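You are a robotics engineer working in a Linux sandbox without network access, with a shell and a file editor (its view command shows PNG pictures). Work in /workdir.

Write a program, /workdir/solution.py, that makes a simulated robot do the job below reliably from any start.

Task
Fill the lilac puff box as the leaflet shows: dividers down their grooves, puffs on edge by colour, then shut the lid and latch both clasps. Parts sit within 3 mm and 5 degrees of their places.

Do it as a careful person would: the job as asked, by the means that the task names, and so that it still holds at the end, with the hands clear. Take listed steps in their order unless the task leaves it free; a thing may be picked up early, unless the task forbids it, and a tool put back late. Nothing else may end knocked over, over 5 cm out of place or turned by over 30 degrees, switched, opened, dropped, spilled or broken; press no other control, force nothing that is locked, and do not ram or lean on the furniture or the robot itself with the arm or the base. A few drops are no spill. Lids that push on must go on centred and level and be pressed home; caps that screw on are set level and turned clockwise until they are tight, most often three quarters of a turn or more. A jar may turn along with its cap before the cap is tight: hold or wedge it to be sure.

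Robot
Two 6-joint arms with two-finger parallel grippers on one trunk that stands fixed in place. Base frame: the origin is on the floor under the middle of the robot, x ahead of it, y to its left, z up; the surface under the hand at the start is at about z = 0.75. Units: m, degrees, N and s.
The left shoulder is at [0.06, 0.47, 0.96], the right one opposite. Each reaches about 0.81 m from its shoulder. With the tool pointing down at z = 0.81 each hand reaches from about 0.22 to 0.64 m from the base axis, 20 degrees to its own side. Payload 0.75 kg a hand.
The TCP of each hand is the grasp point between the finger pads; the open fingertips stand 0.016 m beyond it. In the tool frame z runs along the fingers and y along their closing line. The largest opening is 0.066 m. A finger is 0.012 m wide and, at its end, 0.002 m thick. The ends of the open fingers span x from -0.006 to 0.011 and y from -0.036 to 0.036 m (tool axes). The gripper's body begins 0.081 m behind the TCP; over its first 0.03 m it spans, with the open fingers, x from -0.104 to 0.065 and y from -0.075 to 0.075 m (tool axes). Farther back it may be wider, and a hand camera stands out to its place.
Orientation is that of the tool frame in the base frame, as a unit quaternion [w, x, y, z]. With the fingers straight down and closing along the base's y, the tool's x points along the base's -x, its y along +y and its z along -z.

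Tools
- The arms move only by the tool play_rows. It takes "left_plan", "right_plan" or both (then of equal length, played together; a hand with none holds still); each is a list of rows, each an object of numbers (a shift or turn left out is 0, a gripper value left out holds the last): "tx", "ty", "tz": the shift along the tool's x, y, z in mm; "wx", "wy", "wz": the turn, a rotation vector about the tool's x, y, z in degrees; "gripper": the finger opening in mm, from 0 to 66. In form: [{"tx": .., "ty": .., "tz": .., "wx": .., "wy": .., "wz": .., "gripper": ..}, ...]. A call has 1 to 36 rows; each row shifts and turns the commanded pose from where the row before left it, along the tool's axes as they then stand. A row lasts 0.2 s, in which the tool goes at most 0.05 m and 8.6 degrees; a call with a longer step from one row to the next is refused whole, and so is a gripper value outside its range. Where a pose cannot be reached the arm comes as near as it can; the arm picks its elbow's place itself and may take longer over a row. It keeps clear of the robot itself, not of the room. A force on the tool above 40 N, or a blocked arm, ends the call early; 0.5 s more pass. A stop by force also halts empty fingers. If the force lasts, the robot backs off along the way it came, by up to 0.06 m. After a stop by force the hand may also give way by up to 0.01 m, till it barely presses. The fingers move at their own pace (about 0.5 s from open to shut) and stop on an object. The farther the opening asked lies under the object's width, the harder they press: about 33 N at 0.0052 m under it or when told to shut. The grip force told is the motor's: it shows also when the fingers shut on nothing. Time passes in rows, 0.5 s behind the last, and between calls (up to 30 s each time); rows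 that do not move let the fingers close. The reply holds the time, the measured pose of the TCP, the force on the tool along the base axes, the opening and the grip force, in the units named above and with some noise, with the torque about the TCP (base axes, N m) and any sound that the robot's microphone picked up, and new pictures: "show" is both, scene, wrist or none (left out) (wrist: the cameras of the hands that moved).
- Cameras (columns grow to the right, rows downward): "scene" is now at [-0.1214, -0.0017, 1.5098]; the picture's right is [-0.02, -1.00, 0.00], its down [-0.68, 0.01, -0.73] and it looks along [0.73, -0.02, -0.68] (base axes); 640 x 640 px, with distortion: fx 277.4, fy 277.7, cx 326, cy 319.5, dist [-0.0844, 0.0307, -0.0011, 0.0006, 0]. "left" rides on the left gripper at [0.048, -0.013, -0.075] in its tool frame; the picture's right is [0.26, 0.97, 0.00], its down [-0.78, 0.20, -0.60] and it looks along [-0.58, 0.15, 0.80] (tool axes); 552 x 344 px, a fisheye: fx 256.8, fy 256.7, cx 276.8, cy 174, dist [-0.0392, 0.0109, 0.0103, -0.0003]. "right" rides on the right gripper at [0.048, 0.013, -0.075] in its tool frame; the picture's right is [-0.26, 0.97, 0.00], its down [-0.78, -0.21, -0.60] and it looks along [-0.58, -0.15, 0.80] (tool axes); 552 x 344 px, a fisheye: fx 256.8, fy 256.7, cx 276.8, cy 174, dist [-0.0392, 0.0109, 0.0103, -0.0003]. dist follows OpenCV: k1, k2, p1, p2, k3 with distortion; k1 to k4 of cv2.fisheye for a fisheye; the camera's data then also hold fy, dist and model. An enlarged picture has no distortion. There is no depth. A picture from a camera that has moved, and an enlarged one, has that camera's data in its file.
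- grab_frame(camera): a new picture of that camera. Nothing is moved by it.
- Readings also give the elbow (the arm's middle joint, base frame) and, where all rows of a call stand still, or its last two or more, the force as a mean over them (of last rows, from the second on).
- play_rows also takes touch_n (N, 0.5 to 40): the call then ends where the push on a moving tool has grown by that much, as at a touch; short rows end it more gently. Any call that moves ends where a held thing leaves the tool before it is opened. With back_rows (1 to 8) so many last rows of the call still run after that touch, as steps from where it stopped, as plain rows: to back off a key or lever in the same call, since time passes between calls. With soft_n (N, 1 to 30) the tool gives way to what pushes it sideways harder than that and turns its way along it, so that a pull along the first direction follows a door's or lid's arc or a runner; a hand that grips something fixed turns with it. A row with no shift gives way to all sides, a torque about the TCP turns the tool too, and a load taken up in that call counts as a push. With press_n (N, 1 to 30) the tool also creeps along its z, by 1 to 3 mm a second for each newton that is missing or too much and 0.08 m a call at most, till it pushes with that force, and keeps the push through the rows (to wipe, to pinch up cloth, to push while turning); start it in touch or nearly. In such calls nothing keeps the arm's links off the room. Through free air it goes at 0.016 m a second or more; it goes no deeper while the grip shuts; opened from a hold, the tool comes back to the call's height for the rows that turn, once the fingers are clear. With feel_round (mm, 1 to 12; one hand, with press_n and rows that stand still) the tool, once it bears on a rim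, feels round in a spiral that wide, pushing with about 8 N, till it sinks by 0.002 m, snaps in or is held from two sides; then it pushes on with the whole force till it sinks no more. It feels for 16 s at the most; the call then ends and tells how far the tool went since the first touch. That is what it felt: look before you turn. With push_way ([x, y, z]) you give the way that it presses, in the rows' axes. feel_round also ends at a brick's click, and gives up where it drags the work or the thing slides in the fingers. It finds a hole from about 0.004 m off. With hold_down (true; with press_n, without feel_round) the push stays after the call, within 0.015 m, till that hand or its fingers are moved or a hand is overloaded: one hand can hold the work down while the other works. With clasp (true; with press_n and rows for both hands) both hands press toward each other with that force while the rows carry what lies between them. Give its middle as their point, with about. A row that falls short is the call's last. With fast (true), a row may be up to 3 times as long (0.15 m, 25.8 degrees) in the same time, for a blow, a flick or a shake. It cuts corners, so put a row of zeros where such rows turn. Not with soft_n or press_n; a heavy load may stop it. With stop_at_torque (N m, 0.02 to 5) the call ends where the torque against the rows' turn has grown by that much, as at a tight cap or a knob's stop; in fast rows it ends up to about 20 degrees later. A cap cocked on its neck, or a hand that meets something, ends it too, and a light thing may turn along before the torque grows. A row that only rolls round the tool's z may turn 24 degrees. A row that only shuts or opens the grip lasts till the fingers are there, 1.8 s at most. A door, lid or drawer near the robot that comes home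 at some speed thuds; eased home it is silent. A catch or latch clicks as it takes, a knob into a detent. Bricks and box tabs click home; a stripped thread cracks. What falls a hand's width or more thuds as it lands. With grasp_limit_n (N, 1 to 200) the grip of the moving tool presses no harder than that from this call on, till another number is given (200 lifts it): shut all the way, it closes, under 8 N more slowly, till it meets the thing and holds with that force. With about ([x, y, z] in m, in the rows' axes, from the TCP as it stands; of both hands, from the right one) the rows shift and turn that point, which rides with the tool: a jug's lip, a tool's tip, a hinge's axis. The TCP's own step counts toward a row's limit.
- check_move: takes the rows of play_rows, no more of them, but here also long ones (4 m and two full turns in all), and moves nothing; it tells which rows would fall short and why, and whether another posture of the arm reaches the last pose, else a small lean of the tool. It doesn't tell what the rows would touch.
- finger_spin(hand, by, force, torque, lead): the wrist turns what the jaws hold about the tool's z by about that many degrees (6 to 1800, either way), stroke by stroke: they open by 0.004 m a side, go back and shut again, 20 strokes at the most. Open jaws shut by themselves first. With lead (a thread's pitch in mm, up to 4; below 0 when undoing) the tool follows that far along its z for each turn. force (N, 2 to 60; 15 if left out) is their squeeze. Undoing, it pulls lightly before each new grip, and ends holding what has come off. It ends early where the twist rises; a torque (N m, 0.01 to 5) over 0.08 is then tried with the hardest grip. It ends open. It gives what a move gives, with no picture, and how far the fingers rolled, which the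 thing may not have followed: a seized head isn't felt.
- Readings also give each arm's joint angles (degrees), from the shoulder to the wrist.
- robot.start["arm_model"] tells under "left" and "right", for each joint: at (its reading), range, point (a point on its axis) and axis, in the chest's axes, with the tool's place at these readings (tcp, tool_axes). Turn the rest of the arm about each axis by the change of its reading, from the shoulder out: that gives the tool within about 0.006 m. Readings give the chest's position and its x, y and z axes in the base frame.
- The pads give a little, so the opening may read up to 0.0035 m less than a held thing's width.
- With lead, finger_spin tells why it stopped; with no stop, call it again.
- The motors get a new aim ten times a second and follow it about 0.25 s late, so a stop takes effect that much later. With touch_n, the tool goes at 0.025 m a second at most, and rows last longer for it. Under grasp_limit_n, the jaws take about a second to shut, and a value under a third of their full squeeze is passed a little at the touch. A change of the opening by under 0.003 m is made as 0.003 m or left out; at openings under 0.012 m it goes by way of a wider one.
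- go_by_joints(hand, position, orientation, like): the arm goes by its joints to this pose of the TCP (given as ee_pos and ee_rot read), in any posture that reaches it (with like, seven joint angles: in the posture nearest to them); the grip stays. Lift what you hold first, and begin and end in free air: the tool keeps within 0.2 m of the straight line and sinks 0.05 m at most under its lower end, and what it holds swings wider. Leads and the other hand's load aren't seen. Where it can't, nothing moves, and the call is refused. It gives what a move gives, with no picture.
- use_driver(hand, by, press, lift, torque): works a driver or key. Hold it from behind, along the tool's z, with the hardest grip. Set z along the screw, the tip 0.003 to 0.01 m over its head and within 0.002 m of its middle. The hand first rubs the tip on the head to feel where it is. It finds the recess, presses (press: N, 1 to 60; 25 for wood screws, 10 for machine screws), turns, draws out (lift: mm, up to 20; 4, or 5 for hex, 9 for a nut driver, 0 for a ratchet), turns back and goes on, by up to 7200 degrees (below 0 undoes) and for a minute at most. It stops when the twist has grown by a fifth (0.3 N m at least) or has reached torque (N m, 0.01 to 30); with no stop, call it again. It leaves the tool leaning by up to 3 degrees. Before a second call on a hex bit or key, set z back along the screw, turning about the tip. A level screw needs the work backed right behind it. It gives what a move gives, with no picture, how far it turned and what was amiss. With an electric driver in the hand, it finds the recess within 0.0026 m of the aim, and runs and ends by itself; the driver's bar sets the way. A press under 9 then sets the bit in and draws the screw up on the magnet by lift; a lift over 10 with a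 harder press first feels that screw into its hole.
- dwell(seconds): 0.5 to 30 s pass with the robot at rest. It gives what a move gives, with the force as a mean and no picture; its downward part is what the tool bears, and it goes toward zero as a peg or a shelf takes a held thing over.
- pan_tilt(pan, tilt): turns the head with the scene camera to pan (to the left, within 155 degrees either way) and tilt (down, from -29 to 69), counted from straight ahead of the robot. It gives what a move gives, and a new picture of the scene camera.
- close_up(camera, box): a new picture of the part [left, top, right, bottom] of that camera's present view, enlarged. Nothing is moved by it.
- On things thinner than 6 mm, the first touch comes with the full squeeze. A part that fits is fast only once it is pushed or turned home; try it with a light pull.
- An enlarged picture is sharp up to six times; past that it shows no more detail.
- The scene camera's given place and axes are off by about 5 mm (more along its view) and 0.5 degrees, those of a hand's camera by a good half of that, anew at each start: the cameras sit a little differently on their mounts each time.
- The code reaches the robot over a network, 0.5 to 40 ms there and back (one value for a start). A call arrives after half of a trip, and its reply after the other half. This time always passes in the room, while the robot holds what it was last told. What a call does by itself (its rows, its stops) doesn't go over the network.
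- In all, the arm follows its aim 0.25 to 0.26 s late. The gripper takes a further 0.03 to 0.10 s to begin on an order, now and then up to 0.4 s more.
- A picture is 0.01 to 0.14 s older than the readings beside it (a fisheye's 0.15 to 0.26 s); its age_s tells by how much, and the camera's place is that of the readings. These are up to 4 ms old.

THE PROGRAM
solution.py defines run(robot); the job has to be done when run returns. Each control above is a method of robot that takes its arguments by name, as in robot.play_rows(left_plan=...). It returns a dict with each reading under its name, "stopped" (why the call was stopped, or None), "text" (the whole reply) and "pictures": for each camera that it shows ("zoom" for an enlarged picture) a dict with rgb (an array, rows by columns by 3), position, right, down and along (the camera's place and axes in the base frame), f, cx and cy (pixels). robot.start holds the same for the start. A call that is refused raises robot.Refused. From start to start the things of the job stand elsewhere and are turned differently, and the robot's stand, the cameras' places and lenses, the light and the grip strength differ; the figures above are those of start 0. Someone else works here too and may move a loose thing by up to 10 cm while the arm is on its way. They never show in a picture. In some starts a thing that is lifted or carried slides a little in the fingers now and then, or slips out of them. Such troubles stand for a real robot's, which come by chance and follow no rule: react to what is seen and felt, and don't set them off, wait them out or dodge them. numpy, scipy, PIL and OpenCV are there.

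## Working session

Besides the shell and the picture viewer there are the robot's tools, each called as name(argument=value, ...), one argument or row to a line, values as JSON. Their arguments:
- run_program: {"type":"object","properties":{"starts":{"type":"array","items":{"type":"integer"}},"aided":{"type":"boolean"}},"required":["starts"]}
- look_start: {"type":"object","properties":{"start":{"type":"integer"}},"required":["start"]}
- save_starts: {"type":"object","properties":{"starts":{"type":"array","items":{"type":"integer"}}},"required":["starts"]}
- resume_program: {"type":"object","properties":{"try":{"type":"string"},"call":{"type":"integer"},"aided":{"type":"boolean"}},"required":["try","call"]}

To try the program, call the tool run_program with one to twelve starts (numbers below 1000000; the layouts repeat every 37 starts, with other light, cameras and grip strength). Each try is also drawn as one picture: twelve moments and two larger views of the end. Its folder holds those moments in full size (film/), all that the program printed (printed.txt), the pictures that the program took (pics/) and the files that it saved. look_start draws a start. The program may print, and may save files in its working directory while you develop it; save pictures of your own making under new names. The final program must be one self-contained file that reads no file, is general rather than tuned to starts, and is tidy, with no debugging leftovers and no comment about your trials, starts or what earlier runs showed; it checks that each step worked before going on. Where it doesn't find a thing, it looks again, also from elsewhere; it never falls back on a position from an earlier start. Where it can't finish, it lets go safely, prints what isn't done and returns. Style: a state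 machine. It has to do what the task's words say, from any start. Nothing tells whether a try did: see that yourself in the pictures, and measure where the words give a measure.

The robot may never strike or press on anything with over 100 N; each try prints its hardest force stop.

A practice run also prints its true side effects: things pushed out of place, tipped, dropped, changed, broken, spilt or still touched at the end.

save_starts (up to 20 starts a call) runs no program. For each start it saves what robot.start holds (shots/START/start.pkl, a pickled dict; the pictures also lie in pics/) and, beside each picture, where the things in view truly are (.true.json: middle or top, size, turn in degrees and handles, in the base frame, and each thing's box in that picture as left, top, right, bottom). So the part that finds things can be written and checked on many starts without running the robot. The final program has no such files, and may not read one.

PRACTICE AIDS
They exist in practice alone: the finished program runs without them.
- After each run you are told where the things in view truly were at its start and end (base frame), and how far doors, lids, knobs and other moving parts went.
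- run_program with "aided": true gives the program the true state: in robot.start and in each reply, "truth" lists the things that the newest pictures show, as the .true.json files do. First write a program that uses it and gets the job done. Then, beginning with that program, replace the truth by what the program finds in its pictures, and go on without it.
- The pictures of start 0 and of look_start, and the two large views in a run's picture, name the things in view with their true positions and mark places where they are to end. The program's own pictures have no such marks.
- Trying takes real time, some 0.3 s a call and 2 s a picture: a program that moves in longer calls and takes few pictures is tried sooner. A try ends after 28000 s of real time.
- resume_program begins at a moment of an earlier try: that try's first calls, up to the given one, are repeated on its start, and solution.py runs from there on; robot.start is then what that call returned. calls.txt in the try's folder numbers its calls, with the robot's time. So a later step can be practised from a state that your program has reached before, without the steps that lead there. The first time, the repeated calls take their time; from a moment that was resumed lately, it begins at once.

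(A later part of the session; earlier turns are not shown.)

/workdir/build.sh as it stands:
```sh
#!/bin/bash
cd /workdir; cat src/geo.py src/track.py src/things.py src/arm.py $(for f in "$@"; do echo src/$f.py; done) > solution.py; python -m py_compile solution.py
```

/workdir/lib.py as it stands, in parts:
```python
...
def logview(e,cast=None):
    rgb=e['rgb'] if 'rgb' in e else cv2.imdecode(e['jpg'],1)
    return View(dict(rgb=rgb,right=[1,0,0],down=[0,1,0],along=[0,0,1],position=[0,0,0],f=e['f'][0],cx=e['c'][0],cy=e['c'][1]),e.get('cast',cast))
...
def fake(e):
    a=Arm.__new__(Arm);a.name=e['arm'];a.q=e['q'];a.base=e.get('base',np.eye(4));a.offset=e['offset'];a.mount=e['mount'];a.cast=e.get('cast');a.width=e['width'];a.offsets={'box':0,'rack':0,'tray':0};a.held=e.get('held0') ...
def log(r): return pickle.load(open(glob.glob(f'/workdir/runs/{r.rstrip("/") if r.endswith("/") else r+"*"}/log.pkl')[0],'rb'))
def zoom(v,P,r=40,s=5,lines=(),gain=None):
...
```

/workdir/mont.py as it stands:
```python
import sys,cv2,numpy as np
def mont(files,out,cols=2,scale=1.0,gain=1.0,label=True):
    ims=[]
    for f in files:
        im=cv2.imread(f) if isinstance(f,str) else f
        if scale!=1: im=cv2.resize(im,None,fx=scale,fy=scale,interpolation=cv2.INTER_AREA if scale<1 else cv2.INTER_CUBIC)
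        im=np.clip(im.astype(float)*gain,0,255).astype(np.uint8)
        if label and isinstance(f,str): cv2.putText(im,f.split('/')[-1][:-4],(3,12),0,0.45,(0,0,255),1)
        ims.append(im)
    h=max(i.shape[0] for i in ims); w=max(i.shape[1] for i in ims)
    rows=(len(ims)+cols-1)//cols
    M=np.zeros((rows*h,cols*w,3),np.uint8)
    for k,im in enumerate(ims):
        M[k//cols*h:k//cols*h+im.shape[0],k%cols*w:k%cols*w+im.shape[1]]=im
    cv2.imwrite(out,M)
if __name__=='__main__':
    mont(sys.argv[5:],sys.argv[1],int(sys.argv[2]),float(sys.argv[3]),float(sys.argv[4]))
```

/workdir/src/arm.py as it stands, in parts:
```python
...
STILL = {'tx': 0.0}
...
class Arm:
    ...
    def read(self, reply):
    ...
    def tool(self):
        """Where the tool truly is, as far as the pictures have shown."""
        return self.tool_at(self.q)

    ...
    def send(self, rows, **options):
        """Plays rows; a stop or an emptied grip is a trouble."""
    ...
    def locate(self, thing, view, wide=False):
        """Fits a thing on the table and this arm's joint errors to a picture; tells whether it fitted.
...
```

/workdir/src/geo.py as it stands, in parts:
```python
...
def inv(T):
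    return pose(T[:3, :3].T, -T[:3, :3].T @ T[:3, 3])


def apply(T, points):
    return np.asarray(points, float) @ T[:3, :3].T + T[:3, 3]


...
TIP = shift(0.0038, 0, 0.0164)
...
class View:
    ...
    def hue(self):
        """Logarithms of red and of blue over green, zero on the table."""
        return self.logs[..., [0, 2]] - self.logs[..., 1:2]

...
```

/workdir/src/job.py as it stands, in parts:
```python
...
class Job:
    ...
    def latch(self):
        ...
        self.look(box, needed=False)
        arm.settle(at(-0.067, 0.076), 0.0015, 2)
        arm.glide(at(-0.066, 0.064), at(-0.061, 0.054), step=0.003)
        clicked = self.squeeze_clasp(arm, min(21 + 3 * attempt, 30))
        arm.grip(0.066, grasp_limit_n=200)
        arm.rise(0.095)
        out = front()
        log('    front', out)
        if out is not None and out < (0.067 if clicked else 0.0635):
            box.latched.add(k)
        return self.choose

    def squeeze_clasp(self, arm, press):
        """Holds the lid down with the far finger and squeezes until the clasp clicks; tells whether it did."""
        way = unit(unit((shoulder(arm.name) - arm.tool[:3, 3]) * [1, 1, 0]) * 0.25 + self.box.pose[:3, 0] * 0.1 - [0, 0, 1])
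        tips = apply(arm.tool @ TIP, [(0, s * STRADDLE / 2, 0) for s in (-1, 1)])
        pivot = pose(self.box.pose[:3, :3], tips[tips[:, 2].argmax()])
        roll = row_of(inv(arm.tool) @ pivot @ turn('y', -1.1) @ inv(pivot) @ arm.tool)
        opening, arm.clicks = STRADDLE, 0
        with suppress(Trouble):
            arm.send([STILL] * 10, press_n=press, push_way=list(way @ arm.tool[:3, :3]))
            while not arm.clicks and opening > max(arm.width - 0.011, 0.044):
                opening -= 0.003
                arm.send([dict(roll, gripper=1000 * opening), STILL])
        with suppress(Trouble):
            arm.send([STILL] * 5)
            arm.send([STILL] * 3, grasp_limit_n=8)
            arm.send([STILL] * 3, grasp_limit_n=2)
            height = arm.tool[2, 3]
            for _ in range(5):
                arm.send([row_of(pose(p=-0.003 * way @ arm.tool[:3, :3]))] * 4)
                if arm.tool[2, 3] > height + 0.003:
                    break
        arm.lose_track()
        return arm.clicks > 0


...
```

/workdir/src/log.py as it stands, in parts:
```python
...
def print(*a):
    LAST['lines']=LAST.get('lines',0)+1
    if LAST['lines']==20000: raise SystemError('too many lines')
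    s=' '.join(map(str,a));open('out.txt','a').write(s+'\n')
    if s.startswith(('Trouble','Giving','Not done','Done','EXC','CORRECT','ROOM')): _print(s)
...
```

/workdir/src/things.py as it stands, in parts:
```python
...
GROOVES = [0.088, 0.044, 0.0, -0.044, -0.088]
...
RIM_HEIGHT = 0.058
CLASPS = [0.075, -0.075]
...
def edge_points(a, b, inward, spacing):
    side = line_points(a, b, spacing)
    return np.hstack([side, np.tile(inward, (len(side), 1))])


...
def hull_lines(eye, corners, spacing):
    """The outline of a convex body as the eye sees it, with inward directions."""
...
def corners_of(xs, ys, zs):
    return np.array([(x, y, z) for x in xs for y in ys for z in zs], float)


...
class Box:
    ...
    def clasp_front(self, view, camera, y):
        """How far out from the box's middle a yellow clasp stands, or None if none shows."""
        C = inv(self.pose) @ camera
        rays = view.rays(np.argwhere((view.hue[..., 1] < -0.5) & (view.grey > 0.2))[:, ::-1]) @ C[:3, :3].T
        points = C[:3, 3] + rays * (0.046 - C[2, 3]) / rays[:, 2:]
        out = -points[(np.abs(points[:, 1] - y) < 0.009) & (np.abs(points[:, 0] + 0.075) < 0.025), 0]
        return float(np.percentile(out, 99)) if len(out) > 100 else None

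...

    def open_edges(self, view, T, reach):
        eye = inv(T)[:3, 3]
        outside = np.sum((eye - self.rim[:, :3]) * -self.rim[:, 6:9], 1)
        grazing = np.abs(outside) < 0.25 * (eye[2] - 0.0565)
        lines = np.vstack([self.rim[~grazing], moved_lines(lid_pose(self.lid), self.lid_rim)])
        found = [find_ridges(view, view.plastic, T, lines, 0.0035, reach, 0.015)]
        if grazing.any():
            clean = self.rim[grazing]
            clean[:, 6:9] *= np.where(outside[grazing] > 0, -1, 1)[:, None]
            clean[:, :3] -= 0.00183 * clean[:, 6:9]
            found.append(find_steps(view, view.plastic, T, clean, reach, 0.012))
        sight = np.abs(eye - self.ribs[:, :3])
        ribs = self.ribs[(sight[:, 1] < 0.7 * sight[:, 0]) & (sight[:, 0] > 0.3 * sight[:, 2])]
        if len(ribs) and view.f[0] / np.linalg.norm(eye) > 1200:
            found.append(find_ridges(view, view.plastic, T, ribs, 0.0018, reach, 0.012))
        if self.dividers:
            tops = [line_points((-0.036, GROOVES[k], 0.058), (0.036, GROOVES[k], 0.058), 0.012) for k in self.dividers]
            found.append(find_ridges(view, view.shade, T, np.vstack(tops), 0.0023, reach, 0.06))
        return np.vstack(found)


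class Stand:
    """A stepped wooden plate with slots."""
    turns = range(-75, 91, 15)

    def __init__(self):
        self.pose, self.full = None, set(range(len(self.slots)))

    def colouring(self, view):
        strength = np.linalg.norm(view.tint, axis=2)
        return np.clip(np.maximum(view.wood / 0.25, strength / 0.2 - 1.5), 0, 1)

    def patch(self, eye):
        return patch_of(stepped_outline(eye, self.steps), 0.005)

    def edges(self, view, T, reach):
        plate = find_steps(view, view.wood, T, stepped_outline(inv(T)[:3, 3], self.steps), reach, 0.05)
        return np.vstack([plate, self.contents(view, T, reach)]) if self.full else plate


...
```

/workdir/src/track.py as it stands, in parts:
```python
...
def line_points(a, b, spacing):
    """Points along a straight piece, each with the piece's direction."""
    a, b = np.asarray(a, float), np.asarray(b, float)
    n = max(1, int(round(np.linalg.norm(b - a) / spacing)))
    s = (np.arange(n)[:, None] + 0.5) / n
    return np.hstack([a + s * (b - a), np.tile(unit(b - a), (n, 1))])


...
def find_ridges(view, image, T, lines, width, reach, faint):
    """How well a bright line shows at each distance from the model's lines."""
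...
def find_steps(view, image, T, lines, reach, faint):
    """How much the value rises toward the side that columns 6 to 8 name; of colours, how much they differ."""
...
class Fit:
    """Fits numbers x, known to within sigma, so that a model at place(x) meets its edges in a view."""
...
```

View /workdir/v/m.png

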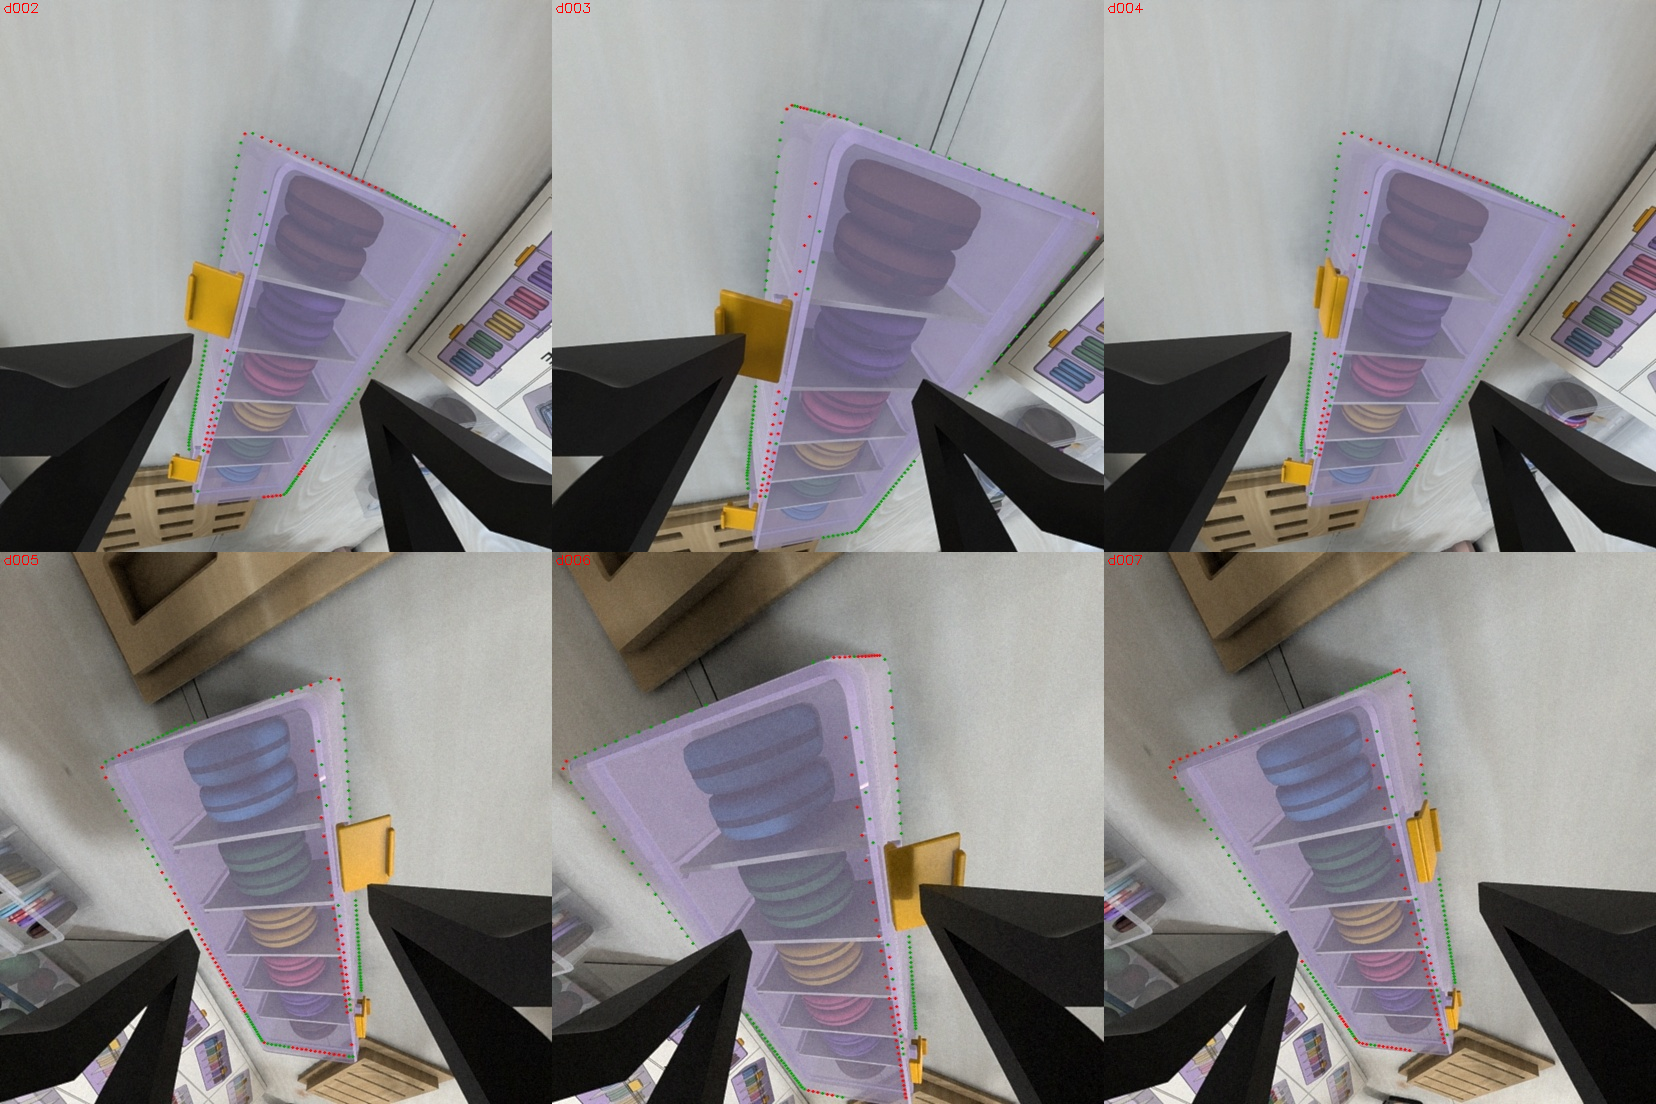

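```bash
cd /workdir && cat lib.py; sed -n 1,40p t34.py
```

```text
from dev import *
for f in('geo','track','things','arm','job'):exec(open(f'/workdir/src/{f}.py').read())
from mont import mont
np.set_printoptions(precision=2)
def logview(e,cast=None):
    rgb=e['rgb'] if 'rgb' in e else cv2.imdecode(e['jpg'],1)
    return View(dict(rgb=rgb,right=[1,0,0],down=[0,1,0],along=[0,0,1],position=[0,0,0],f=e['f'][0],cx=e['c'][0],cy=e['c'][1]),e.get('cast',cast))
def fmt(T): v=to_vec(T);return '%s %s'%((v[:3]*1000).round(1),np.degrees(v[3:]).round(1))
def fake(e):
    a=Arm.__new__(Arm);a.name=e['arm'];a.q=e['q'];a.base=e.get('base',np.eye(4));a.offset=e['offset'];a.mount=e['mount'];a.cast=e.get('cast');a.width=e['width'];a.offsets={'box':0,'rack':0,'tray':0};a.held=e.get('held0');a.part=None;return a
def log(r): return pickle.load(open(glob.glob(f'/workdir/runs/{r.rstrip("/") if r.endswith("/") else r+"*"}/log.pkl')[0],'rb'))
def zoom(v,P,r=40,s=5,lines=(),gain=None):
    u=v.pixels(P);x0,y0=int(u[0])-r,int(u[1])-r
    im=np.clip(v.rgb[:,:,::-1]*(gain or 200/v.white.max()),0,255).astype(np.uint8)
    M=np.float32([[s,0,-x0*s+(s-1)/2],[0,s,-y0*s+(s-1)/2]]);o=cv2.warpAffine(im,M,(2*r*s,2*r*s),flags=cv2.INTER_CUBIC)
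    for L,c in lines:
        for p in v.pixels(L):
            q=M@[*p,1]
            if abs(q).max()<3000: cv2.circle(o,(int(q[0]*16),int(q[1]*16)),18,c,-1,cv2.LINE_AA,4)
    return o
def scatter(x,y,cols,title='',size=(520,400)):
    im=np.full((size[1],size[0],3),255,np.uint8);x0,x1,y0,y1=x.min(),x.max(),y.min(),y.max()
    X=lambda v:int(40+(v-x0)/(x1-x0)*(size[0]-50));Y=lambda v:int(size[1]-20-(v-y0)/(y1-y0)*(size[1]-40))
    for lo,hi,ax in((x0,x1,0),(y0,y1,1)):
        st=min(s for s in(.001,.002,.005,.01,.02,.05,.1,.2,.5,1,2,5,10,20,50) if (hi-lo)/s<9)
        for v in np.arange(np.ceil(lo/st)*st,hi,st):
            cv2.line(im,*(((X(v),0),(X(v),size[1]-15)) if ax==0 else((35,Y(v)),(size[0],Y(v)))),(220,220,220));cv2.putText(im,'%g'%round(v,3),(X(v)-12,size[1]-3) if ax==0 else(0,Y(v)),0,0.38,(0,0,0))
    for a,b,c in zip(x,y,cols): cv2.circle(im,(X(a),Y(b)),2,c,-1)
    cv2.putText(im,title,(50,12),0,0.5,(0,0,0));return im
from lib import *
import sys
np.set_printoptions(precision=1,suppress=True,linewidth=200)
def show(r,a,b,ref):
    L=log(r);e0=L[ref]
    M=inv(e0['T'])@inv(e0['mount'])   # tool in box frame by vision
    off=L[ref+1]['offset']
    B=forward(e0['arm'],e0['q']+off)@inv(M)
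    print(r,'offset',np.degrees(off))
    for i in range(a,b):
        e=L[i]
        if e.get('thing')!='box' or e['arm']!=e0['arm']: continue
        vis=inv(e['T'])@inv(e['mount'])@TIP@DOWN;rd=inv(B)@forward(e['arm'],e['q']+off)@TIP@DOWN
        print(i,e['ok'],'vis',fmt(vis),'vis-read',(vis-rd)[:3,3]*1000,np.degrees(to_vec(vis@inv(rd))[3:]),'q',np.degrees(e['q']))
if __name__=='__main__':
    show('030_start2/',4,19,5) if len(sys.argv)<2 else show(sys.argv[1],*map(int,sys.argv[2:]))
```

```bash
cd /workdir && cat > t37.py <<'EOF'
from lib import *
import sys
def shut2(self,view,T,reach):
    corners = np.vstack([corners_of((-x, x), (-y, y), (z,)) for x, y, z in (
        (0.0506, 0.131, 0), (0.048, 0.1338, 0), (0.0502, 0.1325, 0.0715), (0.0475, 0.1353, 0.0715))])
    beads = np.vstack([line_points((-0.0487, -0.125, z), (-0.0487, 0.125, z), 0.008) for z in (0.0565, 0.0694)])
    plain = np.where(np.isnan(view.plastic), np.float32('nan'), view.shade)
    tops = [line_points((-0.04, GROOVES[k], 0.058), (0.04, GROOVES[k], 0.058), 0.008) for k in self.dividers]
    return np.vstack([find_steps(view, view.plastic, T, hull_lines(inv(T)[:3, 3], corners, 0.005), reach, 0.02),
                      find_ridges(view, plain, T, beads, 0.003, reach, 0.02),find_ridges(view, view.shade, T, np.vstack(tops), 0.0023, reach, 0.04)])
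old=Box.shut_edges
res={}
for r in ['034_start35/','033_start35/']+['030_start%d/'%s for s in (0,1,5,13,14,18,26,35)]:
    L=log(r)
    for i,e in enumerate(L):
        if e['state']!='latch' or e.get('thing')!='box': continue
        v=logview(e);tip=(inv(e['pose'])@e['tool1']@TIP)[:3,3];k=0 if tip[1]>0 else 1
        if tip[2]<0.11: continue
        o=[]
        for fn in (old,shut2):
            Box.shut_edges=fn
            a=fake(e);b=Box();b.pose=e['poses']['box'];b.lid=0;b.dividers=e['dividers']
            for w in (True,False):
                ok=a.locate(b,v,wide=w);f=b.clasp_front(v,a.tool@a.mount,CLASPS[k]) or 0
                o.append('%s%.1f'%('' if ok else 'x',f*1000))
        print(r,i,e['arm'][0],k,*o)
EOF
python t37.py
```

```text
034_start35/ 2 l 0 73.7 73.7 73.5 73.5
034_start35/ 4 l 0 62.3 62.3 62.2 62.2
034_start35/ 5 r 1 77.5 77.5 75.6 75.6
034_start35/ 7 r 1 65.2 65.2 65.1 65.1
033_start35/ 2 l 0 73.8 73.8 73.7 73.6
033_start35/ 4 l 0 62.4 62.4 62.3 62.3
033_start35/ 5 r 1 77.5 77.5 75.2 75.2
033_start35/ 7 r 1 62.5 62.4 62.3 62.2
030_start0/ 143 l 0 74.0 74.1 73.9 73.9
030_start0/ 145 l 0 62.0 62.0 61.7 61.7
030_start0/ 146 r 1 77.3 77.3 74.6 74.7
030_start0/ 148 r 1 62.0 62.0 61.9 61.9
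030_start1/ 184 l 0 73.3 73.3 73.1 73.1
030_start1/ 186 l 0 64.9 64.9 61.6 61.5
030_start1/ 187 r 1 77.4 77.5 77.0 77.0
030_start1/ 189 r 1 63.7 63.6 63.4 63.3
030_start5/ 170 l 0 73.7 73.8 73.4 73.5
030_start5/ 172 l 0 61.9 61.9 61.6 61.6
030_start5/ 173 r 1 73.2 73.2 73.2 73.2
030_start5/ 175 r 1 61.9 61.9 61.7 61.7
030_start13/ 137 r 0 73.3 75.2 75.5 75.5
030_start13/ 139 r 0 62.0 62.0 62.0 62.0
030_start13/ 140 r 1 75.7 75.8 74.7 74.7
030_start13/ 142 r 1 62.1 62.1 61.9 61.9
030_start14/ 170 l 0 74.1 74.1 73.8 73.9
030_start14/ 172 l 0 61.9 61.9 61.6 61.6
030_start14/ 173 r 1 77.0 76.7 74.0 74.0
030_start14/ 175 r 1 61.9 61.9 61.7 61.7
030_start18/ 165 r 0 74.2 74.2 74.1 74.1
030_start18/ 167 r 0 66.1 66.1 66.1 66.1
030_start18/ 168 r 0 65.8 65.8 66.0 66.0
030_start18/ 170 r 0 65.9 65.9 66.1 66.1
030_start18/ 171 r 0 64.9 64.9 65.6 65.6
030_start18/ 173 r 0 66.5 66.6 66.0 66.0
030_start18/ 174 r 0 65.4 65.3 66.4 66.4
030_start18/ 176 r 0 63.1 63.2 63.1 62.9
030_start18/ 177 r 1 76.2 76.2 75.3 75.3
030_start18/ 179 r 1 62.2 62.2 61.8 61.8
030_start26/ 139 l 0 74.4 74.4 74.4 74.4
030_start26/ 141 l 0 62.2 62.2 62.1 62.1
030_start26/ 142 r 1 75.4 75.6 75.0 75.0
030_start26/ 144 r 1 62.0 62.1 61.8 61.8
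030_start35/ 164 l 0 73.2 73.2 73.0 73.1
030_start35/ 166 l 0 65.6 65.7 65.2 65.3
030_start35/ 167 l 0 65.5 65.5 65.3 65.3
030_start35/ 169 l 0 65.8 65.8 65.7 65.7
030_start35/ 170 l 0 65.6 65.6 65.4 65.4
030_start35/ 172 l 0 65.9 65.9 65.8 65.8
030_start35/ 173 l 0 65.9 65.9 65.7 65.7
030_start35/ 175 l 0 66.0 66.0 65.8 65.8
030_start35/ 176 l 0 65.6 65.6 65.4 65.4
030_start35/ 178 l 0 65.9 65.9 65.8 65.8
```

```bash
cd /workdir && cat > t38.py <<'EOF'
from lib import *
ims=[]
for r,i in (('033_start35/',7),('034_start35/',7),('034_start35/',4),('030_start14/',175),('030_start1/',189),('030_start18/',179),('030_start26/',141),('030_start0/',144)):
    e=log(r)[i];v=logview(e);T=e['T'];s=1 if (inv(T))[1,3]>0 else -1
    P=lambda x,z:apply(T,line_points((x,s*0.095,z),(x,s*0.125,z),0.01)[:,:3])
    print(inv(T)[:3,3]*1000)
    ims.append(zoom(v,apply(T,[-0.05,s*0.105,0.06]),50,4,[(P(-0.0487,0.0565),(0,0,255)),(P(-0.0487,0.0694),(0,200,0)),(P(-0.0506,0),(255,0,0))]))
cv2.imwrite('v/m.png',np.vstack([np.hstack(ims[:4]),np.hstack(ims[4:])]))
EOF
python t38.py
```

```text
[ -92.78 -139.55  197.63]
[ -97.84 -138.1   197.1 ]
[-89.15 143.99 199.56]
[ -87.24 -147.57  205.74]
[ -80.03 -143.78  205.68]
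[ -87.19 -146.02  214.62]
[-86.4  149.54 212.96]
[-81.44 138.49 156.59]
```

View /workdir/v/m.png

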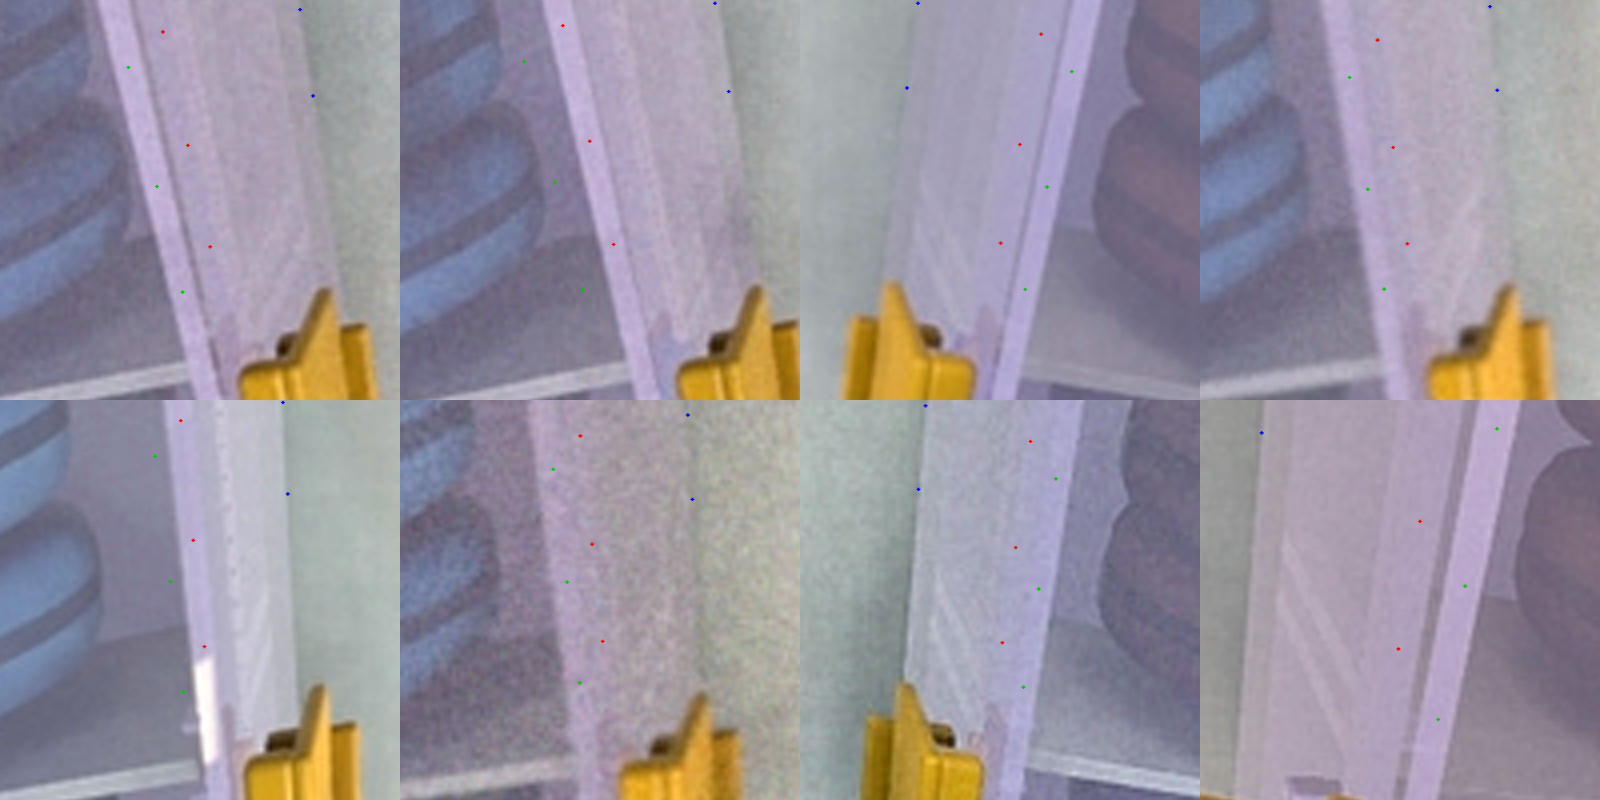

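```bash
cd /workdir && python - <<'EOF'
s=open('src/things.py').read()
a=s.index("        beads = np.vstack([line_points((-0.0487");b=s.index("    def open_edges")
s=s[:a]+'''        bead = edge_points((-0.0472, -0.12, 0.0694), (-0.0472, 0.12, 0.0694), (-1, 0, 0), 0.005)
        plain = np.where(view.hue[..., 1] < -0.5, np.float32('nan'), view.shade)
        return np.vstack([find_steps(view, view.plastic, T, hull_lines(inv(T)[:3, 3], corners, 0.005), reach, 0.02),
                          find_steps(view, plain, T, bead, reach, 0.04), *self.divider_tops(view, T, reach)])

    def divider_tops(self, view, T, reach):
        tops = [line_points((-0.036, GROOVES[k], RIM_HEIGHT), (0.036, GROOVES[k], RIM_HEIGHT), 0.012) for k in self.dividers]
        return [find_ridges(view, view.shade, T, np.vstack(tops), 0.0023, reach, 0.06)] if tops else []

'''+s[b:]
a=s.index("        if self.dividers:\n            tops");b=s.index("class Stand:")
s=s[:a]+"        return np.vstack(found + self.divider_tops(view, T, reach))\n\n\n"+s[b:]
open('src/things.py','w').write(s)
EOF
cat > t37.py <<'EOF'
from lib import *
_fi=Fit.__init__;LAST={}
def _fit(self,*a,**k): _fi(self,*a,**k);LAST['fit']=self
Fit.__init__=_fit
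for r in ['034_start35/','033_start35/']+['030_start%d/'%s for s in (0,1,5,13,14,18,26,35)]:
    L=log(r);o=[]
    for i,e in enumerate(L):
        if e['state']!='latch' or e.get('thing')!='box': continue
        v=logview(e);tip=(inv(e['pose'])@e['tool1']@TIP)[:3,3];k=0 if tip[1]>0 else 1
        a=fake(e);b=Box();b.pose=e['poses']['box'];b.lid=0;b.dividers=e['dividers']
        ok=a.locate(b,v,wide=tip[2]>0.11);f=b.clasp_front(v,a.tool@a.mount,CLASPS[k]) or 0
        t2=(inv(b.pose)@a.tool@TIP)[:3,3]
        o.append('%s%s%.1f(%.2f dx%.1f dz%.1f)'%('' if ok else 'x','' if tip[2]>0.11 else 'low',f*1000,LAST['fit'].share,1000*(t2-tip)[0],1000*(t2-tip)[2]))
    print(r,*o)
EOF
python t37.py
```

```text
034_start35/ 73.6(0.79 dx-0.1 dz-0.3) low75.9(0.86 dx-0.1 dz0.1) 62.3(0.81 dx-0.2 dz-0.3) 75.7(0.73 dx4.6 dz-0.6) low77.8(0.84 dx3.1 dz1.3) 62.0(0.72 dx6.9 dz1.0)
033_start35/ 73.8(0.80 dx-0.1 dz-0.2) low76.0(0.83 dx-0.1 dz0.1) 62.4(0.81 dx-0.2 dz-0.2) 75.2(0.71 dx-0.3 dz-0.5) low76.3(0.87 dx-0.1 dz-0.0) 62.3(0.78 dx0.0 dz-0.3)
030_start0/ 74.0(0.83 dx-0.2 dz-0.3) low74.5(0.84 dx0.1 dz-0.0) 62.0(0.81 dx-0.4 dz-0.5) 74.7(0.66 dx-0.2 dz-0.3) low75.1(0.70 dx-0.0 dz0.2) 62.1(0.74 dx-0.3 dz-0.4)
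030_start1/ 73.2(0.80 dx0.1 dz-0.4) low74.7(0.82 dx0.1 dz-0.1) 62.1(0.74 dx-0.6 dz-0.6) 75.5(0.77 dx4.5 dz-0.3) low76.5(0.81 dx3.9 dz2.1) 61.6(0.76 dx4.6 dz-0.5)
030_start5/ 73.8(0.66 dx-0.3 dz-0.3) low74.9(0.79 dx0.1 dz-0.4) 62.2(0.73 dx-0.9 dz-0.3) 73.2(0.81 dx-0.0 dz-0.0) low74.2(0.83 dx0.1 dz-0.1) 61.9(0.79 dx-0.5 dz-0.5)
030_start13/ 75.4(0.84 dx-0.3 dz0.3) low74.1(0.74 dx0.0 dz0.0) 62.1(0.74 dx-0.2 dz0.1) 74.8(0.74 dx1.3 dz-4.9) low76.6(0.58 dx0.2 dz-0.4) 62.0(0.74 dx1.8 dz-6.3)
030_start14/ 74.0(0.77 dx-0.1 dz-0.3) low75.8(0.85 dx-0.0 dz0.0) 62.0(0.77 dx-0.5 dz-0.0) 74.3(0.74 dx-0.6 dz-0.4) low74.1(0.80 dx0.0 dz0.1) 61.9(0.70 dx-0.7 dz-0.6)
030_start18/ 74.1(0.71 dx0.3 dz-0.1) low76.3(0.81 dx0.1 dz-0.3) 66.0(0.83 dx0.2 dz-0.1) 66.5(0.52 dx-3.6 dz6.1) low66.0(0.83 dx0.1 dz0.6) 66.0(0.67 dx0.3 dz0.1) 65.7(0.70 dx1.3 dz-4.8) low66.6(0.65 dx-0.2 dz0.6) 66.4(0.65 dx0.3 dz-0.0) 66.5(0.63 dx-0.5 dz-0.4) low66.6(0.69 dx0.2 dz-0.6) 63.0(0.64 dx0.1 dz0.1) 75.6(0.72 dx0.9 dz-5.6) low75.9(0.54 dx-0.0 dz-0.0) 62.0(0.75 dx1.5 dz-5.4)
030_start26/ 74.4(0.87 dx-0.2 dz0.3) low74.7(0.80 dx0.1 dz0.1) 62.3(0.76 dx-0.6 dz-0.1) 75.2(0.82 dx-0.2 dz-0.4) low73.7(0.79 dx0.1 dz-0.2) 61.9(0.77 dx-0.2 dz-1.2)
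030_start35/ 73.2(0.78 dx0.0 dz-0.3) low74.8(0.87 dx0.0 dz0.2) 65.6(0.79 dx-0.7 dz-0.8) 65.6(0.83 dx-0.6 dz-0.2) low65.9(0.83 dx0.0 dz0.0) 65.9(0.77 dx-0.3 dz-0.1) 65.7(0.77 dx-0.6 dz-0.2) low65.9(0.90 dx0.0 dz-0.0) 65.9(0.79 dx-0.1 dz-0.1) 65.9(0.90 dx-0.5 dz-0.1) low65.9(0.87 dx-0.1 dz0.0) 65.9(0.83 dx0.0 dz-0.2) 65.6(0.80 dx-0.5 dz-0.6) low66.0(0.86 dx0.0 dz0.0) 65.9(0.82 dx-0.2 dz-0.2)
```

```bash
cd /workdir && sed -i 's/out < (0.067 if clicked else 0.0635)/out < (0.065 if clicked else 0.064)/' src/job.py && python - <<'EOF'
s=open('/workdir/src/job.py').read()
s=s.replace('''            arm.send([STILL] * 5)
            arm.send([STILL] * 3, grasp_limit_n=8)
            arm.send([STILL] * 3, grasp_limit_n=2)
''','''            for limit in (8, 2):
                arm.send([STILL] * 3, grasp_limit_n=limit)
''')
open('/workdir/src/job.py','w').write(s)
EOF
./build.sh job log; cat stats2.py
```

```text
import re,sys,glob,numpy as np
np.set_printoptions(precision=1,suppress=True,linewidth=200)
num=lambda s:np.array([float(x) for x in re.findall(r'-?\d+\.?\d*',s)])
for f in sorted(sum([glob.glob(f'runs/{a}*/out.txt') for a in sys.argv[1:]],[])):
    M={};T={};n=0
    for l in open(f):
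        if l.startswith('SEEN') and 'False' not in l: p=l.split(None,3);M[int(p[2])]=(p[1],num(p[3])[:2])
        if l.startswith('TRUE P'): v=num(l);T[int(v[0])]=v[1:3]
        n+=l.startswith('LATCH')
    ks=sorted(k for k in M if k in T and np.hypot(*T[k])<8)
    if len(ks)>5: d=np.array([T[k]-M[k][1] for k in ks]);print(f[5:-8],'latches',n,''.join(M[k][0][0] for k in ks),'\n   dx',d[:,0],'dy',d[:,1])
```

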